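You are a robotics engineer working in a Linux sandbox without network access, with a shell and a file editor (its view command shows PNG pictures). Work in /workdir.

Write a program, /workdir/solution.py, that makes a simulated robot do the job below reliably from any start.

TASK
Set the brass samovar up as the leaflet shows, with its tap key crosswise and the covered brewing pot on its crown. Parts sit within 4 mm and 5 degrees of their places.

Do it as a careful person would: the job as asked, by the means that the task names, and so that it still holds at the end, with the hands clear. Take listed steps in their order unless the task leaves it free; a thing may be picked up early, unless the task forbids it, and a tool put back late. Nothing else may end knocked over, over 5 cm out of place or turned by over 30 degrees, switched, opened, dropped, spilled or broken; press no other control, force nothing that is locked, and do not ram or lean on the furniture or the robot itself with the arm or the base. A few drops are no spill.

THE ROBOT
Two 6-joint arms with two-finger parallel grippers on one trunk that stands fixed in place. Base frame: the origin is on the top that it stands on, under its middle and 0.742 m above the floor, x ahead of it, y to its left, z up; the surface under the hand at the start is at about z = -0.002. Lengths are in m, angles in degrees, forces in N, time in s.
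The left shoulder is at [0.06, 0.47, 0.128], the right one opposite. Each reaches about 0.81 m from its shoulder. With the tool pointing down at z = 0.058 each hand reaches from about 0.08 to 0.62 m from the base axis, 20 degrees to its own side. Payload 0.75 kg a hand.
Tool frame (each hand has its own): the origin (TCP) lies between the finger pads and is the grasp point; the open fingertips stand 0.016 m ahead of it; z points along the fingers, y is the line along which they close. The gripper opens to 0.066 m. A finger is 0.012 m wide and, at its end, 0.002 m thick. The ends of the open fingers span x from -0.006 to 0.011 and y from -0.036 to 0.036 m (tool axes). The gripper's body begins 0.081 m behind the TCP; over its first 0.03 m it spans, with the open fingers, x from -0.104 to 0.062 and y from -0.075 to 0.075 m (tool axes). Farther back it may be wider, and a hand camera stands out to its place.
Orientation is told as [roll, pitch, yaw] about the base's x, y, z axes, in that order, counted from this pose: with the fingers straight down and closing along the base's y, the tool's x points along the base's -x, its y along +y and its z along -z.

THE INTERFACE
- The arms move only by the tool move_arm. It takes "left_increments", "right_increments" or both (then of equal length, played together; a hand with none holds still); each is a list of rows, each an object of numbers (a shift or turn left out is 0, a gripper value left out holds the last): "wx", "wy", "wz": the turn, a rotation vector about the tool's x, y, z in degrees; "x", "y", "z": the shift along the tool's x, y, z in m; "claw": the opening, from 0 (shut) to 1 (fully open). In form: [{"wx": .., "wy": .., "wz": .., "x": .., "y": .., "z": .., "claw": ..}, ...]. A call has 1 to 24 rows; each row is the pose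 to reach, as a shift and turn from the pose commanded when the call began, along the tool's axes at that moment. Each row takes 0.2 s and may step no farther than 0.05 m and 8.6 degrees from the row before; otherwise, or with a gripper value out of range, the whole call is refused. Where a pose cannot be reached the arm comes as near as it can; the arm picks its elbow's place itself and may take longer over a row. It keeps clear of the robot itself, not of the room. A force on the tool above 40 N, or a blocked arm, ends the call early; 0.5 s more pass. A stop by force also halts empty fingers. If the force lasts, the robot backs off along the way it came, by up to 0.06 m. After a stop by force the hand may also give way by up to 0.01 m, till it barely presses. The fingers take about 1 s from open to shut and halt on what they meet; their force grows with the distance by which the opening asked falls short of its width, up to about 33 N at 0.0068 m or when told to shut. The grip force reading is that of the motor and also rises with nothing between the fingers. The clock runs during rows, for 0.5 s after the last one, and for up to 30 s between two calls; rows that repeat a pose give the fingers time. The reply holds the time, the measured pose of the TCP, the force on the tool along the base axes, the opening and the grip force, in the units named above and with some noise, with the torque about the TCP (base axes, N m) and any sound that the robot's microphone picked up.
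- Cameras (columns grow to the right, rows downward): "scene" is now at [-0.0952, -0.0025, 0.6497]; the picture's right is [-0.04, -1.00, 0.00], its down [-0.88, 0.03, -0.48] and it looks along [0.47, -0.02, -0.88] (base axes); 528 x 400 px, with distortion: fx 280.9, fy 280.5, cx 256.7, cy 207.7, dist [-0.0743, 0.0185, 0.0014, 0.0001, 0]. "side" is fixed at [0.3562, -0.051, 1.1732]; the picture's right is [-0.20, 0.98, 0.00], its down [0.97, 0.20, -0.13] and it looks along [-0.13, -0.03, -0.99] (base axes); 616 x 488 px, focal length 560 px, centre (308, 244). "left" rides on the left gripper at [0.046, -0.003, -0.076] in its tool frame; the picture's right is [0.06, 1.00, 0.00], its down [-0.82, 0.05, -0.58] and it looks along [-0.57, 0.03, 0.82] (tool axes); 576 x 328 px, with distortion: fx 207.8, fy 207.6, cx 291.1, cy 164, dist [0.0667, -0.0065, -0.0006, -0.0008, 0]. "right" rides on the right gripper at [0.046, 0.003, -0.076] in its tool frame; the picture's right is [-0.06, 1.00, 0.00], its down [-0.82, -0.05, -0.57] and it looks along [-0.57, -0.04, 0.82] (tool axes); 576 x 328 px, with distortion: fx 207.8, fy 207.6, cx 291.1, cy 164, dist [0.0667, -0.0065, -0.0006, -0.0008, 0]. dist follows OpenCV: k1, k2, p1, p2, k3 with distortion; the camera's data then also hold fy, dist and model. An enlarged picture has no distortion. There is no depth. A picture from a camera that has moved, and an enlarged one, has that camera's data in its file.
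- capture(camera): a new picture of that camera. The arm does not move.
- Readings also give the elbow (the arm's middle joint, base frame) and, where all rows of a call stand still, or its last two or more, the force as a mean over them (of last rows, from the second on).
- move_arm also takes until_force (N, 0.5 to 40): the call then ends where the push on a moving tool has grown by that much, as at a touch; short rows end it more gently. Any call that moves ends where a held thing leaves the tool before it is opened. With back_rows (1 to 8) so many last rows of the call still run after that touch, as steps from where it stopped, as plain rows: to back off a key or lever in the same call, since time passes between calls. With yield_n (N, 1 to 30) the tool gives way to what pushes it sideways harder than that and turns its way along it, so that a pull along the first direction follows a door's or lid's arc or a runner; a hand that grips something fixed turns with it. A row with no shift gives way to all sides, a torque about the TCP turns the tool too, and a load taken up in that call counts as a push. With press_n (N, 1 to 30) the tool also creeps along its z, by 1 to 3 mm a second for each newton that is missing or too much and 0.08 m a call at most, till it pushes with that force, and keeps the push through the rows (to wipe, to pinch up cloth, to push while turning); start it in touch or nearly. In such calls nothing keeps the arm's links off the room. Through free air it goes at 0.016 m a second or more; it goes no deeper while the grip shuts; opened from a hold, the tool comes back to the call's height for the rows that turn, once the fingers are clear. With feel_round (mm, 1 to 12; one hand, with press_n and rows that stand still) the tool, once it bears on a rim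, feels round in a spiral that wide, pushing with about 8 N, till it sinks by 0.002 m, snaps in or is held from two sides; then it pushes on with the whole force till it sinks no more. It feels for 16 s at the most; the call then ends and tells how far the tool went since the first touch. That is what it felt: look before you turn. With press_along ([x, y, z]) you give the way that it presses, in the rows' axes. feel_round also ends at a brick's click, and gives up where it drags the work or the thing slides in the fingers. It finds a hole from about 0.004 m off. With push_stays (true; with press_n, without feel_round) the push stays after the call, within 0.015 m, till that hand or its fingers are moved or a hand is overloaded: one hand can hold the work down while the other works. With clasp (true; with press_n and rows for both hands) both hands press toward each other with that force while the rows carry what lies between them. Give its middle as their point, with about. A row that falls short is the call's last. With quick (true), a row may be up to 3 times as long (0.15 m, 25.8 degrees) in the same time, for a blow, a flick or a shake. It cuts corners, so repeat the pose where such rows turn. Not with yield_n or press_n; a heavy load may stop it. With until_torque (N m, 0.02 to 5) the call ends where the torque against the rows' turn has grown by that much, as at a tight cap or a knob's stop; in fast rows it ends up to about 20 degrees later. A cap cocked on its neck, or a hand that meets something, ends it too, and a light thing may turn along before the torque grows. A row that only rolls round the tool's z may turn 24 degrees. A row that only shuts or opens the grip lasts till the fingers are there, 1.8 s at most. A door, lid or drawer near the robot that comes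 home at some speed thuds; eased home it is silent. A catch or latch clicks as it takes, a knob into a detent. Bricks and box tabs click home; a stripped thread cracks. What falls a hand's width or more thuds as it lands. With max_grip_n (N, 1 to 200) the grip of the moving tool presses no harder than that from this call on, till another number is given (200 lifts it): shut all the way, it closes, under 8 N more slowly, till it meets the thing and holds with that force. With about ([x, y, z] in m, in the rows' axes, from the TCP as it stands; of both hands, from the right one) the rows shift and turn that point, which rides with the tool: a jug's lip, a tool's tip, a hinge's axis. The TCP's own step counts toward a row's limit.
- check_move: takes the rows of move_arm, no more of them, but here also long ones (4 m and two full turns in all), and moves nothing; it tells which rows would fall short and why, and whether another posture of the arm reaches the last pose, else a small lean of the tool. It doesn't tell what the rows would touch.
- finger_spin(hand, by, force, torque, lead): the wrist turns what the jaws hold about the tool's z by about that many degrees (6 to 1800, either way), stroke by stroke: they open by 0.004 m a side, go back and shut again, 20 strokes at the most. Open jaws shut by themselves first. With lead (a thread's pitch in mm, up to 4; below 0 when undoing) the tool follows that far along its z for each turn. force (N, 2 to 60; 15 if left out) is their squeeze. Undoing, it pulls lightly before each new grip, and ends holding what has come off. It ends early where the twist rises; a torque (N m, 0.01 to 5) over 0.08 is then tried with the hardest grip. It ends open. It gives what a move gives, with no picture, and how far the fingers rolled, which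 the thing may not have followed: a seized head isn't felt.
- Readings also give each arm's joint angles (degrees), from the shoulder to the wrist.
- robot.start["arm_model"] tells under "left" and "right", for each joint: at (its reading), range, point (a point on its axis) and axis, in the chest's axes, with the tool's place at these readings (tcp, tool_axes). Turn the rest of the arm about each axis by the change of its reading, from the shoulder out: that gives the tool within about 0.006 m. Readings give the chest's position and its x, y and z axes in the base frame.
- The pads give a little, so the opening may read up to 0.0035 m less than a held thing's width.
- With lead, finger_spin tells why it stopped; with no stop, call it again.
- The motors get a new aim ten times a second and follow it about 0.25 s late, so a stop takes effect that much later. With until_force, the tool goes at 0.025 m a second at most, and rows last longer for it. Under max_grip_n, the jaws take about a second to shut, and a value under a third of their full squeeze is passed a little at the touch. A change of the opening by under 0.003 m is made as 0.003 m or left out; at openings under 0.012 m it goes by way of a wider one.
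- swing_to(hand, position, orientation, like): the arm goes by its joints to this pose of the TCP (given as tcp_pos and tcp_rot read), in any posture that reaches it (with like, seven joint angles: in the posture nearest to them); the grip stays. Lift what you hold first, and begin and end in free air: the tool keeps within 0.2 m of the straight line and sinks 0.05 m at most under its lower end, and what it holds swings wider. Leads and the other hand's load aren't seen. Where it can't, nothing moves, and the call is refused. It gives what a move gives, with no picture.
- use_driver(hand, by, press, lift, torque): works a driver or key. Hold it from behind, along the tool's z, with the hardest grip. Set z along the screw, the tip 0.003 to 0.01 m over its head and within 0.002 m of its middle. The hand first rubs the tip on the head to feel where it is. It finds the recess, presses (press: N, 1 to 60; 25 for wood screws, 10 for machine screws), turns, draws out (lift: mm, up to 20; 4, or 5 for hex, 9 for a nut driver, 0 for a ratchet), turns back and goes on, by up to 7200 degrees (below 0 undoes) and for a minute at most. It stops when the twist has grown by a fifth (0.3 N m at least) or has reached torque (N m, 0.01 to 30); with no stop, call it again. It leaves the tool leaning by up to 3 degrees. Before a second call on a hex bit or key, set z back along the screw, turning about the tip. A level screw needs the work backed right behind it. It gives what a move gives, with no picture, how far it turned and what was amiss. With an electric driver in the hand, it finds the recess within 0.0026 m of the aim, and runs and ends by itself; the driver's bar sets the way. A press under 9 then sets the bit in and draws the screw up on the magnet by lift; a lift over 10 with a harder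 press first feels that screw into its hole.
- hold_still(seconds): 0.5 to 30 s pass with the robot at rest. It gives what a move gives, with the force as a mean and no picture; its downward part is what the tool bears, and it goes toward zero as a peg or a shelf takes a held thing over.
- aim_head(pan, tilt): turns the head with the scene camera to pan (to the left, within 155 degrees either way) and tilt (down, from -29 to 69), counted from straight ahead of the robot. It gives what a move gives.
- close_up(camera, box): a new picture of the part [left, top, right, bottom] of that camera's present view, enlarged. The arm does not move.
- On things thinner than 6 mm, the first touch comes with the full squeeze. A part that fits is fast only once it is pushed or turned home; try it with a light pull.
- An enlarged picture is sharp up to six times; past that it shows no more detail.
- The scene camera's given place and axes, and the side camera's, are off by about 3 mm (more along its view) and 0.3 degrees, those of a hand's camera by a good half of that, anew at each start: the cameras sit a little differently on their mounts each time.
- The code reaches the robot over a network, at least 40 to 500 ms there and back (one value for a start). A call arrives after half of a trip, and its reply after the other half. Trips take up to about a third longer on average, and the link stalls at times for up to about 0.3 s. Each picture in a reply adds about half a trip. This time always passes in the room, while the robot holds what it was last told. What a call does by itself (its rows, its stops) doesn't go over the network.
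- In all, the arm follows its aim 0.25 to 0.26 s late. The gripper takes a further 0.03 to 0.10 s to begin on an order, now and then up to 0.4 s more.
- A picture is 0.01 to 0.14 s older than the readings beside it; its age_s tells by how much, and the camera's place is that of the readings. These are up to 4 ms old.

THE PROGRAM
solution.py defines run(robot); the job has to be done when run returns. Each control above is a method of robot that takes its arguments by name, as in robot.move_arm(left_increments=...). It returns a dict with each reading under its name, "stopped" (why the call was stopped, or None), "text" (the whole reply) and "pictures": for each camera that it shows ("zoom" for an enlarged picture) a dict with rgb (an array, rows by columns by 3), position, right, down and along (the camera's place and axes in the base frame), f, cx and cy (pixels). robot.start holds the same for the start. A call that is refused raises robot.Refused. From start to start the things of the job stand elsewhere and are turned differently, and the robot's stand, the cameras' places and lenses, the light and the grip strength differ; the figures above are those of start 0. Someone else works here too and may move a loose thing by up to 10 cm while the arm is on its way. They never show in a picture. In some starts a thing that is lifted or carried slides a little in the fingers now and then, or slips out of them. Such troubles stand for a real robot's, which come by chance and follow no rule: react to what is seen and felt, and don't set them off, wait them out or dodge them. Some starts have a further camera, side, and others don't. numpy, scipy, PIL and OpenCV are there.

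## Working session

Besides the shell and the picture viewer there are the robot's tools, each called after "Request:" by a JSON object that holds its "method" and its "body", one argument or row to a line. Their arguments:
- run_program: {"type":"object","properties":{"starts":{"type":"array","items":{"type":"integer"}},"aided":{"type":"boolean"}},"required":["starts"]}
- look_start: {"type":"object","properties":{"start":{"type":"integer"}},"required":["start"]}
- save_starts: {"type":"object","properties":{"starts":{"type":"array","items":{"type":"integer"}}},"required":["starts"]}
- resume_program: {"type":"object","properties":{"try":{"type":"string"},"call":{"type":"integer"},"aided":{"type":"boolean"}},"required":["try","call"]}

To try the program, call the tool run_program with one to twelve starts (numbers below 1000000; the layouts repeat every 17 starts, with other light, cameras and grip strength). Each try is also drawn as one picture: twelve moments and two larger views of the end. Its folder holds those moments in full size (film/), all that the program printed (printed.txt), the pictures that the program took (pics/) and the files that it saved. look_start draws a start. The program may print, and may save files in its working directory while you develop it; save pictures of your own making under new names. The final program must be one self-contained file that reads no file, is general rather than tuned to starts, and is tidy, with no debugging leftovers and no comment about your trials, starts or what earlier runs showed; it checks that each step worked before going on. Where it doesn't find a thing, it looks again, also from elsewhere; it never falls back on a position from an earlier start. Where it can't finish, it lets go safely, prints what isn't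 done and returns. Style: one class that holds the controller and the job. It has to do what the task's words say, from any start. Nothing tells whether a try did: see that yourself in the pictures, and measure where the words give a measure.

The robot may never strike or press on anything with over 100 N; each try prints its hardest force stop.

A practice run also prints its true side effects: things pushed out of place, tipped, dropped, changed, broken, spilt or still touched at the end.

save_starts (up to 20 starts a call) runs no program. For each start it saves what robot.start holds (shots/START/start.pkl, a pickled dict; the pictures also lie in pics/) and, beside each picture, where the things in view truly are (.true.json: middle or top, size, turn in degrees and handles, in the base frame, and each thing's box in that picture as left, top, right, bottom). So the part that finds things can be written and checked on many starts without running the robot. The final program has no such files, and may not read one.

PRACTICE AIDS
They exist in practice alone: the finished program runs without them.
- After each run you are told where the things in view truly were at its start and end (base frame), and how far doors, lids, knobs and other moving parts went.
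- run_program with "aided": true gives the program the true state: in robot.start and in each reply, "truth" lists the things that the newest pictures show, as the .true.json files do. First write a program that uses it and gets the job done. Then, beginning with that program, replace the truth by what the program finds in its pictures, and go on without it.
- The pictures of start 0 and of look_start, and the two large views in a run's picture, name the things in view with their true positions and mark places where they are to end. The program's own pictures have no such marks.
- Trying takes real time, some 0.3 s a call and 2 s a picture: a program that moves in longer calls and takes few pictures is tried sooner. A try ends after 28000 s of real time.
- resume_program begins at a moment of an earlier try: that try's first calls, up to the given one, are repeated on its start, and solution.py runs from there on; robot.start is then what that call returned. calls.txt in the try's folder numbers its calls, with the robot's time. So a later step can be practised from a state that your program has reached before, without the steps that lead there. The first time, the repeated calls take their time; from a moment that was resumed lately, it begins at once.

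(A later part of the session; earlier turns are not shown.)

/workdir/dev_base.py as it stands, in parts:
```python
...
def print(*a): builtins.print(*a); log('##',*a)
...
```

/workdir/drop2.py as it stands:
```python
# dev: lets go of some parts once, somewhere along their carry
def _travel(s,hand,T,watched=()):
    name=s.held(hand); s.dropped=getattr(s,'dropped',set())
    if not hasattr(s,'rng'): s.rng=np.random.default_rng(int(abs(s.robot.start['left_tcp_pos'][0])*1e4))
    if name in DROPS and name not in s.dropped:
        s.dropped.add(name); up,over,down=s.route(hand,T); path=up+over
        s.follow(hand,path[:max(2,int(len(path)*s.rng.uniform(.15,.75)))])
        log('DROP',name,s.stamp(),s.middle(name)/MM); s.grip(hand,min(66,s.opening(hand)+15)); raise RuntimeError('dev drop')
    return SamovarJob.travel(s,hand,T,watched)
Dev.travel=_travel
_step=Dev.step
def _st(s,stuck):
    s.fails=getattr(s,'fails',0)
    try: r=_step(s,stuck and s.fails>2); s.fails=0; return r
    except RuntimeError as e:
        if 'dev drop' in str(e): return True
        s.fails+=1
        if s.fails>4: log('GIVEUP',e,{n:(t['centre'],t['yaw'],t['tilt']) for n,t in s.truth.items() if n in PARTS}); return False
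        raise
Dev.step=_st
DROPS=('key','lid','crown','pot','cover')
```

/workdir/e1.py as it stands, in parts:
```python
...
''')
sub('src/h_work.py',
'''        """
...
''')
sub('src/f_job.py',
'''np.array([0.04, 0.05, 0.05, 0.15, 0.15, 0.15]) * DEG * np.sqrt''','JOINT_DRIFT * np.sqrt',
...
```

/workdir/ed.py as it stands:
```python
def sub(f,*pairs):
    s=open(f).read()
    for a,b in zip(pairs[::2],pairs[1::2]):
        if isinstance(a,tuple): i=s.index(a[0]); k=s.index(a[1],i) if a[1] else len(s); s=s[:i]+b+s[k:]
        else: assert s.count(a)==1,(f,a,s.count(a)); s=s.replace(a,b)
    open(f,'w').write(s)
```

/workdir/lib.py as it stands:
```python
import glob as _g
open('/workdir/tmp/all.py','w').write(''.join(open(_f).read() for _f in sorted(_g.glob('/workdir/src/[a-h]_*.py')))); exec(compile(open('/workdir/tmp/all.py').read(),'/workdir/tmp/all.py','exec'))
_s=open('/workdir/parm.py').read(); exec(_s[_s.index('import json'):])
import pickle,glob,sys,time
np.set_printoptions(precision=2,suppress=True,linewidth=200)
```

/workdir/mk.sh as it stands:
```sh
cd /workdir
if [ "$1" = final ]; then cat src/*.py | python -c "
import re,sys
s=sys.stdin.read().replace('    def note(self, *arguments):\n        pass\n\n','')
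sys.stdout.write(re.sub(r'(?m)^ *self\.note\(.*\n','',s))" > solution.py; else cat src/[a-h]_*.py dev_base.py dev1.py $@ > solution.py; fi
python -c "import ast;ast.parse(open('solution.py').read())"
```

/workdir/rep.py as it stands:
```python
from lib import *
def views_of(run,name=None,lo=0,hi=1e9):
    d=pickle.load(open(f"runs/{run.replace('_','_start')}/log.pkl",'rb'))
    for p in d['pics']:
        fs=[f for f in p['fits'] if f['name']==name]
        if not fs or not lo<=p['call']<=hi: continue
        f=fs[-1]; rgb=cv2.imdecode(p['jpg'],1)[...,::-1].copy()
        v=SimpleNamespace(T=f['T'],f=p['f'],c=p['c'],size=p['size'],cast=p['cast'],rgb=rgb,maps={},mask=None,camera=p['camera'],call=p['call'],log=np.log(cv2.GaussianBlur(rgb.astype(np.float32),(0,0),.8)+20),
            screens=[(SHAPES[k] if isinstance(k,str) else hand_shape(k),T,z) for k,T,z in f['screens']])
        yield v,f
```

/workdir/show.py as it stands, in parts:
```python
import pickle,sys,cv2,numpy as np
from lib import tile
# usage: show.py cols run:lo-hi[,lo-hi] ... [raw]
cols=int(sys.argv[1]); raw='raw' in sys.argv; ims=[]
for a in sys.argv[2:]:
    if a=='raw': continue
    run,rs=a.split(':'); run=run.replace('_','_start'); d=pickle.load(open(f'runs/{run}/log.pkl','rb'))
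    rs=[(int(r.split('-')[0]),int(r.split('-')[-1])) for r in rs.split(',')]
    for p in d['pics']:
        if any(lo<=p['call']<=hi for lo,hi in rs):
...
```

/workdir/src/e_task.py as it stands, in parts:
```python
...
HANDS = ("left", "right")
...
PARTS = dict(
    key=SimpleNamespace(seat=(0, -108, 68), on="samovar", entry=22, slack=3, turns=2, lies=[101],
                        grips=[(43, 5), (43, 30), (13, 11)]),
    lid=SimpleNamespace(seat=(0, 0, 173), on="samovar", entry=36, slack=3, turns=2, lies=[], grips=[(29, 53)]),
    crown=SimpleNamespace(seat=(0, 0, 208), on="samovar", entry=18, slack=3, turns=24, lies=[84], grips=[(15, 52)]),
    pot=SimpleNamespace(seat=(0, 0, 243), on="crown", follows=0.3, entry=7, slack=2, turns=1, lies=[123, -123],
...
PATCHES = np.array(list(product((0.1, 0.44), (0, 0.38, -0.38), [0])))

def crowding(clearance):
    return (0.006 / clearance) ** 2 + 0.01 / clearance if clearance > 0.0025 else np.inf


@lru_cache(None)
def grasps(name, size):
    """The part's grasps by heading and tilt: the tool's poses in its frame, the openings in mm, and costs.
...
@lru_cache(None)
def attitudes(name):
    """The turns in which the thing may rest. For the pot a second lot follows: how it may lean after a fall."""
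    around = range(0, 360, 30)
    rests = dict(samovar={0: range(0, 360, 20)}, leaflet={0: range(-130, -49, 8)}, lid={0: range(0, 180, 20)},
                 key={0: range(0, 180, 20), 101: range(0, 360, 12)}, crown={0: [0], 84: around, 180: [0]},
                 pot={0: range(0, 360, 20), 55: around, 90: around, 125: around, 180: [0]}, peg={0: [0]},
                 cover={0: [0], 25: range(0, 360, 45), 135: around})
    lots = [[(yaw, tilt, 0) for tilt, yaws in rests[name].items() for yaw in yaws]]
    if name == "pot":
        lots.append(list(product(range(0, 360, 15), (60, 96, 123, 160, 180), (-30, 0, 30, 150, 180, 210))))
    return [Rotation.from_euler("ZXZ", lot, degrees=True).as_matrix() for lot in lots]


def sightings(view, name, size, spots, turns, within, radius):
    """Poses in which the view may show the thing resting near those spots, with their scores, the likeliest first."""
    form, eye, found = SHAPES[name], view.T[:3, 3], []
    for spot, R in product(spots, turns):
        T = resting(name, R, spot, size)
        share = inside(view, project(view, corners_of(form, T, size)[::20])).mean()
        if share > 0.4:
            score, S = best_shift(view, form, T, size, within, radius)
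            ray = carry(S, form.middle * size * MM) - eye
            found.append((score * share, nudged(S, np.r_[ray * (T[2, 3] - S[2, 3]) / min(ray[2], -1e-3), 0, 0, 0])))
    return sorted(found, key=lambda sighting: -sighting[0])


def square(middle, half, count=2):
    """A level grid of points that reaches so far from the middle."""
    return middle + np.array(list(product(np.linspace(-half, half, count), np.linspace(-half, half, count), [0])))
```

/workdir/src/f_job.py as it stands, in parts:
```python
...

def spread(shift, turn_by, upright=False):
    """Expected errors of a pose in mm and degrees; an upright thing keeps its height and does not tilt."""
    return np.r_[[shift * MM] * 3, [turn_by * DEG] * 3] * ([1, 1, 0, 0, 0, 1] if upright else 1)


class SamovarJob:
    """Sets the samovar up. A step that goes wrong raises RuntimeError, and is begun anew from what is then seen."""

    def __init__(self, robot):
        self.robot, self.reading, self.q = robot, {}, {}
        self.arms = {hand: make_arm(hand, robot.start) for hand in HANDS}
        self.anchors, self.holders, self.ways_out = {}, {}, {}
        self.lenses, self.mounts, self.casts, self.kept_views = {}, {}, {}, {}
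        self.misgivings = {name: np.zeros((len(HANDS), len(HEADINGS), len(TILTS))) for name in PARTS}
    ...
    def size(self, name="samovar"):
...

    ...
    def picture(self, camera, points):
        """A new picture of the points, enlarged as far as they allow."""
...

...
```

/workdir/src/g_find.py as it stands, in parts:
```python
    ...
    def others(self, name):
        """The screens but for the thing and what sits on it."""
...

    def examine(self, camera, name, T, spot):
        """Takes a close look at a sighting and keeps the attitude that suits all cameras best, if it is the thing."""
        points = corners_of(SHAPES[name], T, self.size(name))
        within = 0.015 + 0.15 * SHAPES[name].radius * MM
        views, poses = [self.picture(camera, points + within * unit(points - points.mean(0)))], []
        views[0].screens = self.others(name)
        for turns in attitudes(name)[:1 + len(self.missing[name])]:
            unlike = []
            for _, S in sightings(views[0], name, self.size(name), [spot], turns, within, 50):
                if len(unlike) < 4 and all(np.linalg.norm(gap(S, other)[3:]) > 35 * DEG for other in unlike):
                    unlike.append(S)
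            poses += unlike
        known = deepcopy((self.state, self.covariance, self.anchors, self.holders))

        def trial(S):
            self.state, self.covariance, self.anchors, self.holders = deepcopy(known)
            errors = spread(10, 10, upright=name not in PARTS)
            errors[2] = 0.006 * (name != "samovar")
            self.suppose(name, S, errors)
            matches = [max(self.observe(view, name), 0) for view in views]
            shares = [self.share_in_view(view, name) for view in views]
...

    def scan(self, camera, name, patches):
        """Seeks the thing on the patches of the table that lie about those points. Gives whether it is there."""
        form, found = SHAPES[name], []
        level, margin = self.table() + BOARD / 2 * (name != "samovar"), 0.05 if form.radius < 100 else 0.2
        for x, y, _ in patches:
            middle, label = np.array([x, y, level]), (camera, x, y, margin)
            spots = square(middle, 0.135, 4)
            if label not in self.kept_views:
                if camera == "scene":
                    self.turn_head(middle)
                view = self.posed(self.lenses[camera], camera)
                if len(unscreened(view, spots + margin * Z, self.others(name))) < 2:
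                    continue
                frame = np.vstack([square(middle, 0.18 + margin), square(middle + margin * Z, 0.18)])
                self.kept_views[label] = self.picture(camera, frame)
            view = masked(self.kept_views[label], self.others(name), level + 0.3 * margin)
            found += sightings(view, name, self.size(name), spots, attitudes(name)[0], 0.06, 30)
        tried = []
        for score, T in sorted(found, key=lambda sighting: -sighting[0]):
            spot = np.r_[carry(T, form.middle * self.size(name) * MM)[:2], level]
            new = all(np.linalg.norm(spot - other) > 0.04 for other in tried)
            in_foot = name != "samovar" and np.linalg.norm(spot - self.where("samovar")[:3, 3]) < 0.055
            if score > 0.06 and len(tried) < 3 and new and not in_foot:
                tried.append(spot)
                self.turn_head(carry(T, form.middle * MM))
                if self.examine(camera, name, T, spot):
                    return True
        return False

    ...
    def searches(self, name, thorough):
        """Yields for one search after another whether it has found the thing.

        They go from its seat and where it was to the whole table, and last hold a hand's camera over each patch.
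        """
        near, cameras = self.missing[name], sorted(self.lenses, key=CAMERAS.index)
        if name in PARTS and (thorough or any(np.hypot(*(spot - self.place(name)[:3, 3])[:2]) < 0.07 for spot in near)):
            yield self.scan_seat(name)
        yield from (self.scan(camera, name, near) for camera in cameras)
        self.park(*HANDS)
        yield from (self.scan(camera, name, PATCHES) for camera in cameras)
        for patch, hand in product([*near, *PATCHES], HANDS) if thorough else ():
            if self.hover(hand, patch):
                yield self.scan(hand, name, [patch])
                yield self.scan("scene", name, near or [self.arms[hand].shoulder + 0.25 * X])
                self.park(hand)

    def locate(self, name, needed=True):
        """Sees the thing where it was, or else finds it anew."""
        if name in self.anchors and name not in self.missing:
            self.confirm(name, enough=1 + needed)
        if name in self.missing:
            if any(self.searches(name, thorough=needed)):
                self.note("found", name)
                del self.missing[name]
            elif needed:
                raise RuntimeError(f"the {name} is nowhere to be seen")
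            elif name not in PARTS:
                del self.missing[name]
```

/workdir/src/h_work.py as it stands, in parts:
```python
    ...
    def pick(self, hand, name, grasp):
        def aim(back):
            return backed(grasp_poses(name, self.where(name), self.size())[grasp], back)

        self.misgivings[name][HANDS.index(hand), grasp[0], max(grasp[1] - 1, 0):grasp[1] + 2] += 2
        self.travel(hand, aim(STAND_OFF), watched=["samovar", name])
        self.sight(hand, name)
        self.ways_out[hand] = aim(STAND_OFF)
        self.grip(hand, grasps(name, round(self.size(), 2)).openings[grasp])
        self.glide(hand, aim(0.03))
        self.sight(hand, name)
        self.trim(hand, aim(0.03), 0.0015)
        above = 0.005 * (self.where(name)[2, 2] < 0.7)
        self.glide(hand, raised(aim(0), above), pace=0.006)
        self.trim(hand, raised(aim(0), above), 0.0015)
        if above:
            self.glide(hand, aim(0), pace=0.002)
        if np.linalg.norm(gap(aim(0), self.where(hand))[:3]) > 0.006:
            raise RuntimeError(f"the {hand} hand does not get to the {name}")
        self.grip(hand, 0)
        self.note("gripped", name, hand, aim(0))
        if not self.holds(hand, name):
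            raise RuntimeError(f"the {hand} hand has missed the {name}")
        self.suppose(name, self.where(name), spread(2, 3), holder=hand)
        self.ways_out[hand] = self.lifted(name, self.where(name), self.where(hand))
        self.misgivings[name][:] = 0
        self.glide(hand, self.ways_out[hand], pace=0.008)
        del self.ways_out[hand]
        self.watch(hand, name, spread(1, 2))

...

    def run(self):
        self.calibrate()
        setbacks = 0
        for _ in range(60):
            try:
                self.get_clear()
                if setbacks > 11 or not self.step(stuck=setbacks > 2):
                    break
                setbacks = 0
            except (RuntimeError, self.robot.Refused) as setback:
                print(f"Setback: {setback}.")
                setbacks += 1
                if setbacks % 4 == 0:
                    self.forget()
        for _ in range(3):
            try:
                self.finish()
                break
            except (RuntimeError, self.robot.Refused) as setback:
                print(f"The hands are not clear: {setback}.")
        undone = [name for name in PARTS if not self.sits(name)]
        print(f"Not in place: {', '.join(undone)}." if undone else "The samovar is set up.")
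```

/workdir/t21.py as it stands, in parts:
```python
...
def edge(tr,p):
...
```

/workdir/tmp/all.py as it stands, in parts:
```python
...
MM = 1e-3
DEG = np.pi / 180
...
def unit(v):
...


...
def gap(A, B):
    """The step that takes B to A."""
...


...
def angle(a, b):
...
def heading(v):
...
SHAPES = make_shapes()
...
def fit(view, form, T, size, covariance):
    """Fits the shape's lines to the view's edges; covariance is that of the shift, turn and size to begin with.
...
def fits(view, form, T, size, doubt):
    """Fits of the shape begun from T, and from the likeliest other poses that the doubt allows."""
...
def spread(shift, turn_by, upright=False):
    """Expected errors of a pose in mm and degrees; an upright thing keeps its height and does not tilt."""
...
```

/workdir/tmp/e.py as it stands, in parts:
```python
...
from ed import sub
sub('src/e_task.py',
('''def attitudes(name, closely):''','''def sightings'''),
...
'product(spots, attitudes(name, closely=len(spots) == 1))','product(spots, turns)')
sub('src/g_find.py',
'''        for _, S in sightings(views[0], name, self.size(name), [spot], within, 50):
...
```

Request:
{"method": "run_program", "body": {
  "starts": [2,4,7,10],
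  "aided": true
}}

```text
start 2: the program ran to its end; ended at 986 s after 640 calls; force stops 0; side effects: sv lid was dropped, not set down; sv key was dropped, not set down; sv crown was dropped, not set down; sv pot was dropped, not set down; picture: runs/031_start2/film.png
truly, at the start (base frame, m): brass charcoal samovar middle [0.336, -0.067, 0.106], turned -105.0 degrees; brass tap key middle [0.271, 0.216, 0.03], turned -74.0 degrees; samovar ring lid middle [0.407, 0.296, 0.019], turned -177.0 degrees; samovar crown middle [0.162, -0.092, 0.012], turned 176.0 degrees; small brewing pot middle [0.259, -0.415, 0.034], turned 75.0 degrees; brewing pot cover middle [0.266, -0.259, 0.015], turned -131.0 degrees; teapot board middle [0.236, -0.322, -0.005], turned -111.0 degrees; samovar lid board middle [0.366, 0.23, 0.008], turned -124.0 degrees; samovar leaflet middle [0.507, -0.442, 0.124], turned -97.0 degrees
truly, at the end (base frame, m): brass charcoal samovar middle [0.336, -0.067, 0.106], turned -105.0 degrees; brass tap key middle [0.252, -0.044, 0.089], turned 75.0 degrees; samovar ring lid middle [0.357, -0.074, 0.185], turned 77.0 degrees; samovar crown middle [0.357, -0.073, 0.224], turned 60.0 degrees; small brewing pot middle [0.358, -0.075, 0.271], turned -105.0 degrees; brewing pot cover middle [0.357, -0.073, 0.313], turned 159.0 degrees; teapot board middle [0.236, -0.322, -0.005], turned -111.0 degrees; samovar leaflet middle [0.509, -0.443, 0.124], turned -98.0 degrees; samovar lid board middle [0.367, 0.23, 0.008], turned -124.0 degrees
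Setback: the crown does not go down to its seat.
The samovar is set up.

start 4: the program ran to its end; ended at 1143 s after 681 calls; force stops 0; side effects: sv pot was dropped, not set down; sv lid was dropped, not set down; sv crown was dropped, not set down; picture: runs/031_start4/film.png
truly, at the start (base frame, m): brass charcoal samovar middle [0.329, -0.065, 0.101], turned -53.0 degrees; brass tap key middle [0.196, 0.235, 0.028], turned -119.0 degrees; samovar ring lid middle [0.401, 0.195, 0.014], turned -7.0 degrees; samovar crown middle [0.149, -0.248, 0.011], turned -121.0 degrees; small brewing pot middle [0.346, -0.491, 0.023], turned -158.0 degrees; brewing pot cover middle [0.354, -0.325, 0.015], turned 29.0 degrees; teapot board middle [0.408, -0.308, -0.004], turned -73.0 degrees; samovar lid board middle [0.256, 0.248, 0.007], turned -81.0 degrees; samovar leaflet middle [0.651, -0.277, 0.124], turned -79.0 degrees
truly, at the end (base frame, m): brass charcoal samovar middle [0.329, -0.065, 0.101], turned -53.0 degrees; brass tap key middle [0.262, -0.116, 0.085], turned -53.0 degrees; samovar ring lid middle [0.347, -0.053, 0.177], turned -53.0 degrees; samovar crown middle [0.345, -0.053, 0.214], turned 148.0 degrees; small brewing pot middle [0.346, -0.053, 0.259], turned -53.0 degrees; brewing pot cover middle [0.344, -0.053, 0.299], turned -75.0 degrees; samovar lid board middle [0.256, 0.248, 0.007], turned -81.0 degrees; teapot board middle [0.408, -0.308, -0.004], turned -73.0 degrees
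The samovar is set up.

start 7: the program ran to its end; ended at 1582 s after 798 calls; force stops 0; side effects: sv pot was dropped, not set down; sv lid was dropped, not set down; sv crown was dropped, not set down; picture: runs/031_start7/film.png
truly, at the start (base frame, m): brass charcoal samovar middle [0.254, 0.002, 0.101], turned -81.0 degrees; brass tap key middle [0.061, 0.134, 0.022], turned -135.0 degrees; samovar ring lid middle [0.376, 0.277, 0.019], turned 115.0 degrees; samovar crown middle [0.19, -0.211, 0.023], turned 21.0 degrees; small brewing pot middle [0.317, -0.261, 0.034], turned -114.0 degrees; brewing pot cover middle [-0.019, -0.137, 0.009], turned -164.0 degrees; samovar lid board middle [0.278, 0.272, 0.01], turned -120.0 degrees; teapot board middle [0.258, -0.294, -0.001], turned -87.0 degrees; samovar leaflet middle [0.493, -0.317, 0.127], turned -93.0 degrees
truly, at the end (base frame, m): brass charcoal samovar middle [0.254, 0.002, 0.101], turned -80.0 degrees; brass tap key middle [0.174, -0.012, 0.086], turned -79.0 degrees; samovar ring lid middle [0.274, 0.004, 0.176], turned -81.0 degrees; samovar crown middle [0.275, 0.006, 0.211], turned 39.0 degrees; small brewing pot middle [0.275, 0.004, 0.256], turned -81.0 degrees; brewing pot cover middle [0.275, 0.004, 0.295], turned -25.0 degrees; teapot board middle [0.258, -0.295, -0.001], turned -87.0 degrees; samovar lid board middle [0.278, 0.272, 0.01], turned -120.0 degrees; samovar leaflet middle [0.496, -0.318, 0.127], turned -93.0 degrees
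The samovar is set up.

start 10: the program ran to its end; ended at 3130 s after 883 calls; force stops 0; side effects: none; picture: runs/031_start10/film.png
truly, at the start (base frame, m): brass charcoal samovar middle [0.312, -0.025, 0.112], turned -88.0 degrees; brass tap key middle [0.171, 0.349, 0.028], turned 133.0 degrees; samovar ring lid middle [0.433, 0.292, 0.026], turned -58.0 degrees; samovar crown middle [0.175, -0.248, 0.029], turned 118.0 degrees; small brewing pot middle [0.347, -0.314, 0.041], turned 101.0 degrees; brewing pot cover middle [0.175, -0.361, 0.023], turned 94.0 degrees; teapot board middle [0.264, -0.284, 0.003], turned -100.0 degrees; samovar leaflet middle [0.539, -0.272, 0.131], turned -96.0 degrees; samovar lid board middle [0.365, 0.317, 0.015], turned -93.0 degrees
truly, at the end (base frame, m): brass charcoal samovar middle [0.344, 0.064, 0.112], turned -87.0 degrees; brass tap key middle [0.153, 0.356, 0.011], turned 137.0 degrees; samovar ring lid middle [0.433, 0.292, 0.026], turned -58.0 degrees; samovar crown middle [0.175, -0.248, 0.029], turned 118.0 degrees; small brewing pot middle [0.347, -0.314, 0.041], turned 101.0 degrees; brewing pot cover middle [0.175, -0.361, 0.023], turned 94.0 degrees; teapot board middle [0.264, -0.284, 0.003], turned -100.0 degrees; samovar lid board middle [0.365, 0.317, 0.015], turned -93.0 degrees; samovar leaflet middle [0.539, -0.272, 0.131], turned -96.0 degrees
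Setback: the key is nowhere to be seen.
Setback: the key is nowhere to be seen.
Setback: the key is nowhere to be seen.
Setback: the key is nowhere to be seen.
Not in place: key, lid, crown, pot, cover.
```

```bash
cd /workdir && for r in 2 4 7 10; do grep -h 'DROP\|^FOUND.*t=[0-9]\{3,\}\|GIVEUP\|Setback' runs/031_start$r/log.txt | sed 's/size=[0-9.]*//; s/\[[0-9]* t=[0-9]*\]//' | cut -c1-110 | head -14; grep -c PLAN runs/031_start$r/log.txt; done; grep 'examined key' runs/031_start10/log.txt | grep ' 3[4-7][0-9]\.' | grep '\[ \?1[3-7][0-9]\.' | head -12
```

```text
DROP key  [288.1 190.7 228.1]
FOUND key  at [254.1 162.5   0.2] yaw=-66 tilt=101  err=[ 0.1 -2.5  1.2] yaw=0 tilt=101/101
DROP lid  [390.7 153.6 299. ]
FOUND lid  at [393.1 153.7  19.5] yaw=132 tilt=0  err=[ 0.1 -1.3  0.5] yaw=-0 tilt=0/0
DROP crown  [165.6 -86.3 287.4]
FOUND crown  at [ 23.4 150.7  13.1] yaw=-0 tilt=180  err=[ 0.4 -1.3  1.1] yaw=-76 tilt=180/180
## Setback: the crown does not go down to its seat.
DROP pot  [ 364.8 -300.1  338.1]
FOUND pot  at [ 366.6 -256.8   29.8] yaw=68 tilt=14  err=[-0.4 -0.8  0.8] yaw=-0 tilt=14/14
DROP cover  [ 263.9 -260.   173.1]
FOUND cover  at [ 262.  -264.1   15.8] yaw=129 tilt=0  err=[ 0.  -0.1  0.8] yaw=81 tilt=0/0
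12
DROP key  [180.9 147.8 305.5]
FOUND key  at [195.2  89.9  -0.7] yaw=19 tilt=101  err=[-2.8 -2.1  0.3] yaw=0 tilt=101/101
DROP lid  [419.6 182.2 206.7]
FOUND lid  at [439.5 143.7  10.5] yaw=168 tilt=0  err=[-3.5 -1.3  1.5] yaw=-0 tilt=0/0
DROP crown  [ 146.9 -219.1  170.9]
FOUND crown  at [164.9 -41.9  12.2] yaw=0 tilt=180  err=[-3.1  0.1  0.2] yaw=-78 tilt=180/179
DROP pot  [ 353.9 -487.7  205. ]
FOUND pot  at [ 354.7 -485.5   24.4] yaw=-160 tilt=0  err=[-4.3 -0.5  1.4] yaw=-0 tilt=0/0
DROP cover  [ 349.  -371.5  299.9]
FOUND cover  at [ 243.  -379.5    6.4] yaw=0 tilt=0  err=[-5.  -0.5  0.4] yaw=-54 tilt=0/0
12
DROP key  [74.1 91.2 81.9]
FOUND key  at [73.7 90.6 20.2] yaw=56 tilt=0  err=[-5.3 -1.4 -1.8] yaw=0 tilt=0/0
DROP lid  [345.2 265.6 217.5]
FOUND lid  at [352.4 264.9  21. ] yaw=170 tilt=0  err=[-6.6  0.9  1. ] yaw=1 tilt=0/0
DROP crown  [ 181.9 -200.4  165. ]
FOUND crown  at [ 164.4 -162.4   14.5] yaw=-1 tilt=180  err=[ 11.4  -3.4 -14.5] yaw=-64 tilt=180/130
DROP pot  [ 328.3 -250.3  289. ]
FOUND pot  at [ 384.2 -237.4   38.6] yaw=-84 tilt=118  err=[-3.8  2.6  1.6] yaw=1 tilt=118/119
DROP cover  [  52.7 -157.4  294.5]
FOUND cover  at [  87.9 -118.7    8. ] yaw=-63 tilt=136  err=[-5.1 -0.7 -0. ] yaw=84 tilt=136/137
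14
DROP key  [172.5 335.4 212.1]
## Setback: the key is nowhere to be seen.
## Setback: the key is nowhere to be seen.
## Setback: the key is nowhere to be seen.
## Setback: the key is nowhere to be seen.
FOUND samovar  at [340.5  64.1 112.3] yaw=-87 tilt=0  err=[-3.5  0.1  0.3] yaw=-0 tilt=0/0
FOUND leaflet  at [ 538.7 -272.7  128.8] yaw=-96 tilt=0  err=[-0.3 -0.7 -2.2] yaw=0 tilt=0/0
FOUND lid  at [430.3 292.8  26. ] yaw=122 tilt=0  err=[-2.7  0.8 -0. ] yaw=-0 tilt=0/0
FOUND pot  at [ 345.7 -315.9   40.9] yaw=101 tilt=0  err=[-1.3 -1.9 -0.1] yaw=0 tilt=0/0
FOUND crown  at [ 172.9 -249.9   28.6] yaw=-0 tilt=0  err=[-2.1 -1.9 -0.4] yaw=62 tilt=0/0
FOUND cover  at [ 174.  -362.8   22.5] yaw=-132 tilt=1  err=[-1.  -1.8 -0.5] yaw=-46 tilt=1/0
FOUND peg  at [275.5 291.2   6.5] yaw=-0 tilt=0  
GIVEUP the key is nowhere to be seen {'key': ([0.153, 0.356, 0.011], 137.0, 74), 'lid': ([0.433, 0.292, 0.026]
1
   examined key scene [38 t=10] [167.3 349.5   2.7] 0.84 0.84 0.00 0.00
   examined key scene [79 t=225] [148.  355.3   2.7] 0.00 0.00 0.00 0.00
   examined key side [81 t=225] [163.3 341.3   2.7] 0.00 0.00 0.00 0.00
   examined key right [86 t=225] [154.5 341.8   2.7] 0.00 0.71 0.00 0.00
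   examined key scene [99 t=225] [148.7 355.4   2.7] 0.00 0.00 0.00 0.00
   examined key side [107 t=225] [159.8 345.    2.7] 0.00 0.00 0.00 0.00
   examined key right [127 t=225] [155.1 342.1   2.7] 0.00 0.70 0.00 0.00
   examined key scene [134 t=225] [148.  355.3   2.7] 0.00 0.00 0.00 0.00
   examined key side [135 t=225] [162.1 341.7   2.7] 0.00 0.00 0.00 0.00
   examined key right [138 t=225] [154.5 341.8   2.7] 0.00 0.69 0.00 0.00
   examined key scene [141 t=225] [148.7 355.4   2.7] 0.00 0.00 0.00 0.00
   examined key side [143 t=225] [159.8 345.    2.7] 0.00 0.00 0.00 0.00
```

```bash
cd /workdir && python - <<'EOF'
from ed import sub
sub('src/e_task.py',
"For the pot a second lot follows: how it may lean after a fall.","For a part a second lot follows: how it may lean after a fall.",
('''    if name == "pot":
        lots''','''    return [Rotation'''),
'''    if name in PARTS:
        lots.append(list(product(range(0, 360, 20), range(30, 180, 20), range(0, 360 // PARTS[name].turns, 30))))
''')
sub('src/g_find.py',
'def examine(self, camera, name, T, spot):','def examine(self, camera, name, T, spot, thorough):',
'[:1 + len(self.missing[name])]','[:1 + thorough]',
'def scan(self, camera, name, patches):','def scan(self, camera, name, patches, thorough):',
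'self.examine(camera, name, T, spot):','self.examine(camera, name, T, spot, thorough):',
'self.scan(camera, name, near)','self.scan(camera, name, near, thorough)',
'self.scan(camera, name, PATCHES)','self.scan(camera, name, PATCHES, thorough)',
'self.scan(hand, name, [patch])','self.scan(hand, name, [patch], thorough)',
'shoulder + 0.25 * X])','shoulder + 0.25 * X], thorough)')
EOF
cat > t34.py <<'EOF'
from rep import *
def test(n,v,sp,size):
    v.screens=[s for s in v.screens if s[0] is not SHAPES[n]]
    t=time.time(); ss=sightings(v,n,size,[sp],attitudes(n)[1],.015+.15*SHAPES[n].radius*MM,50); poses=[]; t=time.time()-t
    for sc,S in ss:
        if len(poses)<4 and all(np.linalg.norm(gap(S,o)[3:])>35*DEG for _,o in poses): poses.append((sc,S))
    D=np.diag(np.r_[spread(10,10),.005]**2)
    print(v.call,v.camera,round(t,1),[(round(float(sc),2),round(angle(S[:3,2],Z)/DEG),round(heading(S[:3,0])/DEG),round(max(o.match for o in fits(v,SHAPES[n],S,size,D)),2)) for sc,S in poses])
for v,f in views_of('026_232','pot',268,320):
    if v.call in (268,271,278): test('pot',v,np.array([.405,-.208,0]),1.064)
for v,f in views_of('031_10','key',79,86):
    if v.call in (79,81,86): test('key',v,np.array([.153,.35,0.0027]),1.007)
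EOF
OMP_NUM_THREADS=1 python t34.py; python show.py 3 031_10:79,81,86 raw; grep -n 'DROP' runs/031_start10/log.txt
```

```text
268 scene 14.4 [(0.23, 150, -76, 0.47), (0.23, 30, -67, 0.39), (0.22, 30, 113, 0.38), (0.21, 50, 72, 0.43)]
271 side 13.7 [(0.17, 170, -90, 0.73), (0.17, 170, -50, 0.71), (0.17, 170, -10, 0.72), (0.16, 170, 70, 0.71)]
278 right 16.4 [(0.16, 150, -20, 0.48), (0.16, 30, 160, 0.44), (0.15, 150, 27, 0.75), (0.15, 30, -20, 0.43)]
79 scene 6.8 [(0.17, 90, -140, 0.45), (0.16, 90, -63, 0.87), (0.15, 90, -140, 0.54), (0.15, 150, 120, 0.41)]
81 side 5.2 [(0.16, 150, 130, 0.43), (0.13, 30, 130, 0.52), (0.13, 170, -40, 0.52), (0.12, 110, 130, 0.69)]
86 right 9.7 [(0.14, 130, 120, 0.55), (0.14, 70, 169, 0.52), (0.13, 130, -80, 0.53), (0.13, 70, -50, 0.72)]
139:DROP key [66 t=213] [172.5 335.4 212.1]
```

View /workdir/tmp/show.png

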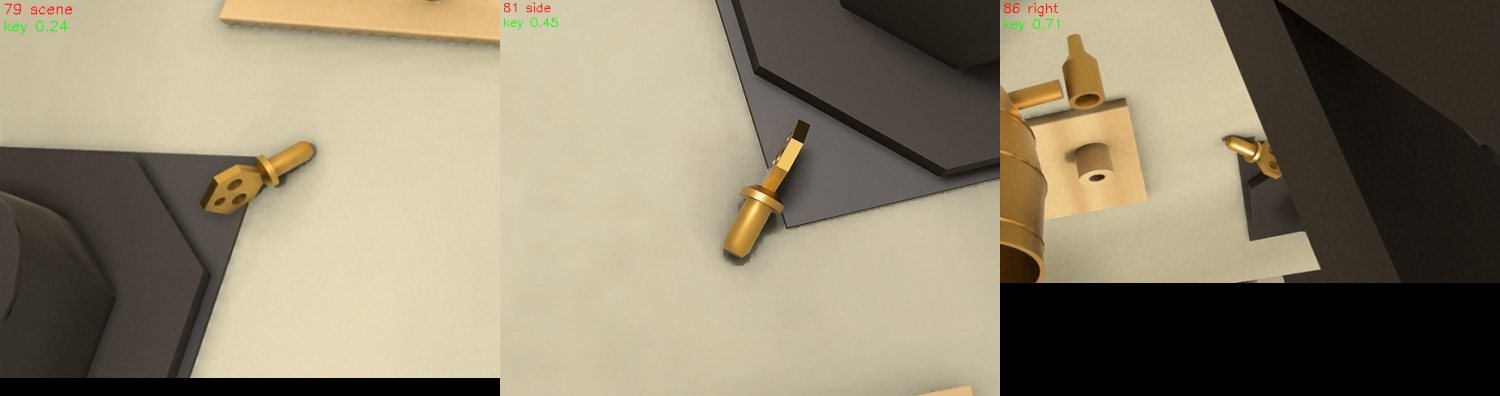

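```bash
cd /workdir && cat > t34.py <<'EOF'
from rep import *
def test(n,v,sp,size):
  v.screens=[s for s in v.screens if s[0] is not SHAPES[n]]
  lot=Rotation.from_euler("ZXZ",list(product(range(0,360,24),range(30,180,20),range(0,360//PARTS[n].turns,45))),degrees=True).as_matrix()
  for rad in (30,):
    t=time.time(); ss=sightings(v,n,size,[sp],lot,.015+.15*SHAPES[n].radius*MM,rad); poses=[]
    D=np.diag(np.r_[spread(10,10),.005]**2)
    fs=[fit(v,SHAPES[n],S,size,D) for _,S in ss[:60]]; t=time.time()-t
    for k in np.argsort([-f.match for f in fs]):
        S=fs[k].T
        if len(poses)<4 and all(np.linalg.norm(gap(S,o)[3:])>35*DEG for _,o in poses): poses.append((k,S))
    print(v.call,v.camera,rad,round(t,1),[(int(k),round(fs[k].match,2),round(angle(S[:3,2],Z)/DEG),round(heading(S[:3,0])/DEG),round(max(o.match for o in fits(v,SHAPES[n],S,size,D)),2)) for k,S in poses])
for v,f in views_of('026_232','pot',268,320):
    if v.call in (268,271,278): test('pot',v,np.array([.405,-.208,0]),1.064)
for v,f in views_of('031_10','key',79,86):
    if v.call in (79,81,86): test('key',v,np.array([.153,.35,0.0027]),1.007)
for v,f in views_of('019_3','pot',300,305):
    if v.call in (300,304): test('pot',v,np.array([.481,-.135,0]),f['size'])
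EOF
OMP_NUM_THREADS=1 python t34.py
```

```text
268 scene 30 15.9 [(3, 0.46, 154, -12, 0.72), (4, 0.45, 154, 167, 0.85), (1, 0.41, 155, -59, 0.81), (13, 0.41, 46, -84, 0.45)]
271 side 30 15.4 [(14, 0.72, 162, -100, 0.72), (6, 0.72, 162, -33, 0.73), (9, 0.69, 162, 79, 0.7), (41, 0.61, 163, 11, 0.69)]
278 right 30 21.5 [(31, 0.44, 50, 153, 0.43), (19, 0.43, 24, 109, 0.43), (11, 0.42, 27, -21, 0.43), (51, 0.42, 50, -58, 0.43)]
79 scene 30 7.0 [(8, 0.86, 74, -42, 0.87), (1, 0.47, 122, -83, 0.5), (4, 0.44, 91, -143, 0.52), (11, 0.43, 130, 162, 0.43)]
81 side 30 8.3 [(22, 0.63, 107, 143, 0.68), (0, 0.51, 174, -43, 0.54), (12, 0.48, 31, -41, 0.64), (17, 0.42, 48, 141, 0.52)]
86 right 30 9.1 [(6, 0.72, 74, -43, 0.72), (32, 0.57, 74, -120, 0.57), (4, 0.53, 72, 35, 0.58), (3, 0.49, 109, -114, 0.54)]
300 scene 30 18.4 [(2, 0.88, 180, -85, 0.88), (10, 0.77, 180, 4, 0.76), (17, 0.77, 180, -36, 0.77), (7, 0.74, 180, 96, 0.76)]
304 side 30 12.5 [(6, 0.76, 180, 96, 0.76), (30, 0.74, 179, -25, 0.74), (12, 0.73, 179, -88, 0.85), (32, 0.72, 180, -152, 0.74)]
```

```bash
cd /workdir && python - <<'EOF'
from ed import sub
sub('src/e_task.py',
('''def attitudes(name):''','''def sightings'''),
'''def attitudes(name):
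    """The turns in which the thing may rest on a level top."""
    around = range(0, 360, 30)
    rests = dict(samovar={0: range(0, 360, 20)}, leaflet={0: range(-130, -49, 8)}, lid={0: range(0, 180, 20)},
                 key={0: range(0, 180, 20), 74: around, 101: range(0, 360, 12)}, crown={0: [0], 84: around, 180: [0]},
                 pot={0: range(0, 360, 20), 55: around, 90: around, 125: around, 180: [0]}, peg={0: [0]},
                 cover={0: [0], 25: range(0, 360, 45), 135: around})
    return turns_of((yaw, tilt, 90 * (tilt == 74)) for tilt, yaws in rests[name].items() for yaw in yaws)


''',
'''@lru_cache(None)
def attitudes''','''def turns_of(angles):
    """The turns for triples of a heading, a tilt, and a roll about the thing's own axis, in degrees."""
    return Rotation.from_euler("ZXZ", list(angles), degrees=True).as_matrix()


@lru_cache(None)
def attitudes''',
'"""The turns in which the thing may rest on a level top."""','"""The turns in which the thing may rest on a level top. At a tilt of 74 degrees the key is on its plate\'s edge."""',
'''def square(''','''def leanings(view, name, size, spot, within):
    """Sightings of a part that may lean in any way, as after a fall."""
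    turns = turns_of(product(range(0, 360, 24), range(30, 180, 20), range(0, 360 // PARTS[name].turns, 45)))
    rough, doubt = sightings(view, name, size, [spot], turns, within, 30), np.diag(np.r_[spread(10, 10), 0.005] ** 2)
    found = [fit(view, SHAPES[name], T, size, doubt) for _, T in rough[:60]]
    return [(option.match, option.T) for option in sorted(found, key=lambda option: -option.match)]


def distinct(found):
    """The poses of the four likeliest sightings that differ in their turns."""
    poses = []
    for _, T in found:
        if len(poses) < 4 and all(np.linalg.norm(gap(T, other)[3:]) > 35 * DEG for other in poses):
            poses.append(T)
    return poses


def square(''')
sub('src/g_find.py',
('''        views, poses = [self.picture''','''        known = deepcopy'''),
'''        views = [self.picture(camera, points + within * unit(points - points.mean(0)))]
        views[0].screens = self.others(name)
        poses = distinct(sightings(views[0], name, self.size(name), [spot], attitudes(name), within, 50))
        if thorough and name in PARTS:
            poses += distinct(leanings(views[0], name, self.size(), spot, within))
''','attitudes(name)[0]','attitudes(name)')
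s=open('src/f_job.py').read(); i=s.index('def spread'); k=s.index('class SamovarJob'); sp=s[i:k]
open('src/f_job.py','w').write(s[:i]+s[k:])
sub('src/e_task.py','def crowding',sp+'def crowding')
EOF
awk 'length>120' src/*.py; sh mk.sh drop2.py
```

```text
(no output)
```

Request:
{"method": "run_program", "body": {
  "starts": [10,12,13,15],
  "aided": true
}}

```text
start 10: the program ran to its end; ended at 1348 s after 672 calls; force stops 0; side effects: sv lid was dropped, not set down; sv pot was dropped, not set down; sv crown was dropped, not set down; sv key was dropped, not set down; picture: runs/032_start10/film.png
truly, at the start (base frame, m): brass charcoal samovar middle [0.312, -0.025, 0.112], turned -88.0 degrees; brass tap key middle [0.171, 0.349, 0.028], turned 133.0 degrees; samovar ring lid middle [0.433, 0.292, 0.026], turned -58.0 degrees; samovar crown middle [0.175, -0.248, 0.029], turned 118.0 degrees; small brewing pot middle [0.347, -0.314, 0.041], turned 101.0 degrees; brewing pot cover middle [0.175, -0.361, 0.023], turned 94.0 degrees; teapot board middle [0.264, -0.284, 0.003], turned -100.0 degrees; samovar leaflet middle [0.539, -0.272, 0.131], turned -96.0 degrees; samovar lid board middle [0.365, 0.317, 0.015], turned -93.0 degrees
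truly, at the end (base frame, m): brass charcoal samovar middle [0.312, -0.025, 0.112], turned -88.0 degrees; brass tap key middle [0.226, -0.028, 0.096], turned -88.0 degrees; samovar ring lid middle [0.335, -0.023, 0.191], turned -88.0 degrees; samovar crown middle [0.333, -0.024, 0.229], turned -88.0 degrees; small brewing pot middle [0.334, -0.025, 0.276], turned -88.0 degrees; brewing pot cover middle [0.333, -0.025, 0.317], turned 89.0 degrees; teapot board middle [0.264, -0.284, 0.003], turned -100.0 degrees; samovar lid board middle [0.365, 0.317, 0.015], turned -93.0 degrees; samovar leaflet middle [0.539, -0.272, 0.131], turned -96.0 degrees
The samovar is set up.

start 12: the program ran to its end; ended at 1042 s after 640 calls; force stops 0; side effects: sv lid was dropped, not set down; sv key was dropped, not set down; picture: runs/032_start12/film.png
truly, at the start (base frame, m): brass charcoal samovar middle [0.27, 0.139, 0.108], turned -85.0 degrees; brass tap key middle [0.245, 0.309, 0.033], turned -16.0 degrees; samovar ring lid middle [0.471, 0.319, 0.019], turned -93.0 degrees; samovar crown middle [0.297, -0.091, 0.021], turned -105.0 degrees; small brewing pot middle [0.246, -0.248, 0.038], turned 1.0 degrees; brewing pot cover middle [0.429, -0.023, 0.01], turned -140.0 degrees; samovar lid board middle [0.329, 0.395, 0.012], turned -85.0 degrees; teapot board middle [0.343, -0.203, 0.0], turned -93.0 degrees; samovar leaflet middle [0.607, -0.131, 0.128], turned -89.0 degrees
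truly, at the end (base frame, m): brass charcoal samovar middle [0.27, 0.139, 0.108], turned -85.0 degrees; brass tap key middle [0.183, 0.132, 0.092], turned 96.0 degrees; samovar ring lid middle [0.291, 0.141, 0.187], turned -85.0 degrees; samovar crown middle [0.291, 0.141, 0.225], turned 126.0 degrees; small brewing pot middle [0.291, 0.14, 0.272], turned -85.0 degrees; brewing pot cover middle [0.292, 0.141, 0.313], turned 165.0 degrees; samovar lid board middle [0.329, 0.395, 0.012], turned -85.0 degrees; teapot board middle [0.343, -0.203, 0.0], turned -93.0 degrees
The samovar is set up.

start 13: the program ran to its end; ended at 1663 s after 966 calls; force stops 0; side effects: sv lid was dropped, not set down; sv pot was dropped, not set down; picture: runs/032_start13/film.png
truly, at the start (base frame, m): brass charcoal samovar middle [0.315, 0.036, 0.104], turned -85.0 degrees; brass tap key middle [0.266, 0.204, 0.025], turned -122.0 degrees; samovar ring lid middle [0.401, 0.381, 0.023], turned 50.0 degrees; samovar crown middle [0.082, -0.177, 0.017], turned -36.0 degrees; small brewing pot middle [0.434, -0.374, 0.033], turned 122.0 degrees; brewing pot cover middle [0.297, -0.121, 0.012], turned 158.0 degrees; teapot board middle [0.367, -0.275, 0.002], turned -81.0 degrees; samovar leaflet middle [0.624, -0.214, 0.13], turned -88.0 degrees; samovar lid board middle [0.329, 0.352, 0.013], turned -78.0 degrees
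truly, at the end (base frame, m): brass charcoal samovar middle [0.315, 0.036, 0.104], turned -85.0 degrees; brass tap key middle [0.234, 0.029, 0.089], turned 94.0 degrees; samovar ring lid middle [0.335, 0.038, 0.178], turned 95.0 degrees; samovar crown middle [0.335, 0.038, 0.213], turned 119.0 degrees; small brewing pot middle [0.335, 0.037, 0.257], turned -85.0 degrees; brewing pot cover middle [0.334, 0.039, 0.296], turned -153.0 degrees; samovar lid board middle [0.329, 0.352, 0.013], turned -78.0 degrees; teapot board middle [0.367, -0.275, 0.002], turned -81.0 degrees
Setback: the left arm was stopped (stopped in row 3 (left hand): the held thing left the tool; the commanded pose is now the measured one).
Setback: the left arm was stopped (stopped in row 10 (left hand): the held thing left the tool; the commanded pose is now the measured one).
The samovar is set up.

start 15: the program ran to its end; ended at 538 s after 263 calls; force stops 0; side effects: none; picture: runs/032_start15/film.png
truly, at the start (base frame, m): brass charcoal samovar middle [0.282, 0.123, 0.103], turned -104.0 degrees; brass tap key middle [0.353, 0.483, 0.03], turned -36.0 degrees; samovar ring lid middle [0.356, 0.34, 0.02], turned -12.0 degrees; samovar crown middle [0.191, -0.172, 0.022], turned -62.0 degrees; small brewing pot middle [0.384, -0.205, 0.034], turned -174.0 degrees; brewing pot cover middle [0.374, -0.078, 0.017], turned 116.0 degrees; teapot board middle [0.314, -0.17, -0.002], turned -72.0 degrees; samovar lid board middle [0.319, 0.422, 0.01], turned -103.0 degrees; samovar leaflet middle [0.571, -0.177, 0.127], turned -89.0 degrees
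truly, at the end (base frame, m): brass charcoal samovar middle [0.282, 0.123, 0.103], turned -104.0 degrees; brass tap key middle [0.169, 0.528, 0.002], turned 36.0 degrees; samovar ring lid middle [0.356, 0.34, 0.02], turned -12.0 degrees; samovar crown middle [0.191, -0.172, 0.022], turned -62.0 degrees; small brewing pot middle [0.384, -0.205, 0.034], turned -174.0 degrees; brewing pot cover middle [0.374, -0.078, 0.017], turned 116.0 degrees; samovar lid board middle [0.319, 0.422, 0.01], turned -103.0 degrees; teapot board middle [0.314, -0.17, -0.002], turned -72.0 degrees
Setback: the left hand does not get to the key.
Setback: the left hand does not get to the key.
Setback: the left hand does not get to the key.
Setback: the left hand does not get to the key.
Not in place: key, lid, crown, pot, cover.
```

```bash
cd /workdir && for r in 10 12 13; do grep -h 'DROP\|^FOUND.*t=[0-9]\{3,\}\|GIVEUP\|Setback' runs/032_start$r/log.txt | grep -v DROP | sed 's/size=[0-9.]*//; s/\[[0-9]* t=[0-9]*\]//' | cut -c1-100 | head -9; grep -c PLAN runs/032_start$r/log.txt; done; grep -v '     see\|examined\|MISS' runs/032_start15/log.txt | awk '/DROP/{f=1} f' | cut -c1-130 | head -24; grep 'PLAN' runs/032_start15/log.txt | cut -c1-100
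```

```text
FOUND key  at [216.4 191.8   6.4] yaw=-124 tilt=101  err=[-2.6 -1.2  0.4] yaw=0 tilt=101/101
FOUND lid  at [434.9 289.7  26.7] yaw=123 tilt=0  err=[-2.1  0.7  0.7] yaw=1 tilt=0/0
FOUND crown  at [ 197.8 -240.3   28.6] yaw=-1 tilt=0  err=[-3.2 -0.3 -0.4] yaw=59 tilt=0/0
FOUND pot  at [ 296.4 -272.7   40.9] yaw=129 tilt=0  err=[-2.6 -1.7 -0.1] yaw=-0 tilt=0/0
FOUND cover  at [ 112.7 -150.9   12. ] yaw=-95 tilt=137  err=[-3.3  0.1  0. ] yaw=66 tilt=137/137
12
FOUND key  at [242.5 311.4  32.4] yaw=-18 tilt=0  err=[ 1.5  0.4 -0.6] yaw=0 tilt=0/0
FOUND lid  at [551.9 144.7  13.4] yaw=29 tilt=0  err=[ 0.9  0.7 -0.6] yaw=-1 tilt=0/0
FOUND crown  at [-45.6 261.1  23.5] yaw=-73 tilt=84  err=[ 2.4 -0.9 -0.5] yaw=0 tilt=84/83
FOUND pot  at [ 247.8 -301.4   33.1] yaw=-59 tilt=16  err=[-0.2  2.6  0.1] yaw=-0 tilt=16/16
FOUND cover  at [364.1  65.5  11.6] yaw=0 tilt=0  err=[-0.9  0.5  1.6] yaw=-40 tilt=0/0
11
FOUND key  at [255.1 165.6   7.2] yaw=-15 tilt=101  err=[ 1.1 -5.4  2.2] yaw=-0 tilt=101/101
FOUND key  at [155.5 166.5   5.4] yaw=63 tilt=101  err=[ 2.5 -3.5  0.4] yaw=-1 tilt=101/101
## Setback: the left arm was stopped (stopped in row 3 (left hand): the held thing left the tool; th
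FOUND key  at [458.1 178.8   6.3] yaw=-43 tilt=101  err=[ 2.1 -5.2  1.3] yaw=-0 tilt=101/101
FOUND lid  at [422.9 405.8  21.8] yaw=38 tilt=8  err=[ 3.9 -3.2 -1.2] yaw=0 tilt=8/8
FOUND crown  at [  90.1 -291.9   17.1] yaw=0 tilt=180  err=[ 0.1 -1.9  0.1] yaw=-37 tilt=180/180
## Setback: the left arm was stopped (stopped in row 10 (left hand): the held thing left the tool; t
FOUND crown  at [ 39.5 159.   17.8] yaw=-0 tilt=180  err=[ 2.5 -2.   0.8] yaw=77 tilt=180/180
FOUND pot  at [ 348.5 -141.    28.2] yaw=-35 tilt=0  err=[ 0.5 -3.  -0.8] yaw=-0 tilt=0/0
17
DROP key [60 t=183] [345.5 496.3 340.7]
  SOUND [61 t=184] ['heard: thud']
FOUND key [75 t=191] at [168.  528.6   0.4] yaw=35 tilt=99 size=0.960 err=[-1.  -0.4 -1.6] yaw=-0 tilt=99/99
PLAN key [79 t=191] cost=9.9 left heading=90 tilt=-60 spot=None turn=180
     trim [89 t=224] [ -6.1   6.8 -10.6] [-0. -0.  0.] [-2.2, -0.2, 0.6]
     trim [91 t=226] [-14.2  13.4 -17.3] [-14.2  12.8 -16.4] [-3.1, 0.0, 1.1]
BLOCKED [91 t=226]
## Setback: the left hand does not get to the key.
PLAN key [112 t=245] cost=12.7 left heading=90 tilt=-60 spot=None turn=180
     trim [122 t=271] [-5.4  5.8 -8.2] [-5.4  5.8 -8.2] [1.0, -1.7, 1.3]
BLOCKED [122 t=271]
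     trim [125 t=273] [-19.6  21.1 -29. ] [-19.6  20.6 -29. ] [1.8, -0.5, 2.0]
BLOCKED [125 t=273]
## Setback: the left hand does not get to the key.
PLAN key [147 t=295] cost=15.1 left heading=90 tilt=-60 spot=None turn=180
     trim [157 t=319] [ -6.1   8.7 -11.2] [ 0. -0.  0.] [-2.1, 0.2, 0.7]
     trim [158 t=321] [ 0.  -1.6  0.1] [ 0.1 -1.7  0.4] [-1.7, 0.9, 0.4]
     trim [159 t=322] [ 0.1 -1.7  0.4] [ 0.1 -3.4  0.8] [-1.8, 0.3, -0.4]
     trim [160 t=324] [ 0.  -1.7  0.4] [ 0.1 -5.1  1.1] [-1.7, 0.7, -0.2]
     trim [161 t=326] [ 0.  -1.7  0.4] [-0. -0.  0.] [-2.5, 1.4, 0.0]
     trim [163 t=327] [-16.5  15.1 -15.8] [-16.5  15.1 -15.8] [0.0, -0.1, -0.1]
BLOCKED [163 t=327]
## Setback: the left hand does not get to the key.
PLAN key [184 t=348] cost=17.2 left heading=90 tilt=-60 spot=None turn=180
PLAN key [45 t=10] cost=5.0 left heading=270 tilt=-20 spot=None turn=0
PLAN key [79 t=191] cost=9.9 left heading=90 tilt=-60 spot=None turn=180
PLAN key [112 t=245] cost=12.7 left heading=90 tilt=-60 spot=None turn=180
PLAN key [147 t=295] cost=15.1 left heading=90 tilt=-60 spot=None turn=180
PLAN key [184 t=348] cost=17.2 left heading=90 tilt=-60 spot=None turn=180
PLAN key [248 t=410] cost=22.9 left heading=240 tilt=90 spot=[100.  267.3   6. ] turn=0
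```

```bash
cd /workdir && python - <<'EOF'
from ed import sub
sub('src/g_find.py','raise RuntimeError(f"the {name} is nowhere to be seen")','raise LookupError(f"the {name} is nowhere to be seen")')
sub('src/h_work.py',
'''            except (RuntimeError, self.robot.Refused) as setback:
                print(f"Setback: {setback}.")
                setbacks += 1
''','''            except (LookupError, RuntimeError, self.robot.Refused) as setback:
                print(f"Setback: {setback}.")
                setbacks += 4 - setbacks % 4 if isinstance(setback, LookupError) else 1
''',
'''    def run(self):
''','''    def run(self):
        """Does the job. After four setbacks in a row or a search in vain it looks for everything anew, at most twice."""
''',
'''        self.misgivings[name][HANDS.index(hand), grasp[0], max(grasp[1] - 1, 0):grasp[1] + 2] += 2
''','''        alike = HANDS.index(hand), grasp[0], slice(max(grasp[1] - 1, 0), grasp[1] + 2)
        self.misgivings[name][alike] = 2 * self.misgivings[name][alike] + 2
''')
EOF
awk 'length>120' src/*.py; sh mk.sh
```

```text
        """Does the job. After four setbacks in a row or a search in vain it looks for everything anew, at most twice."""
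```

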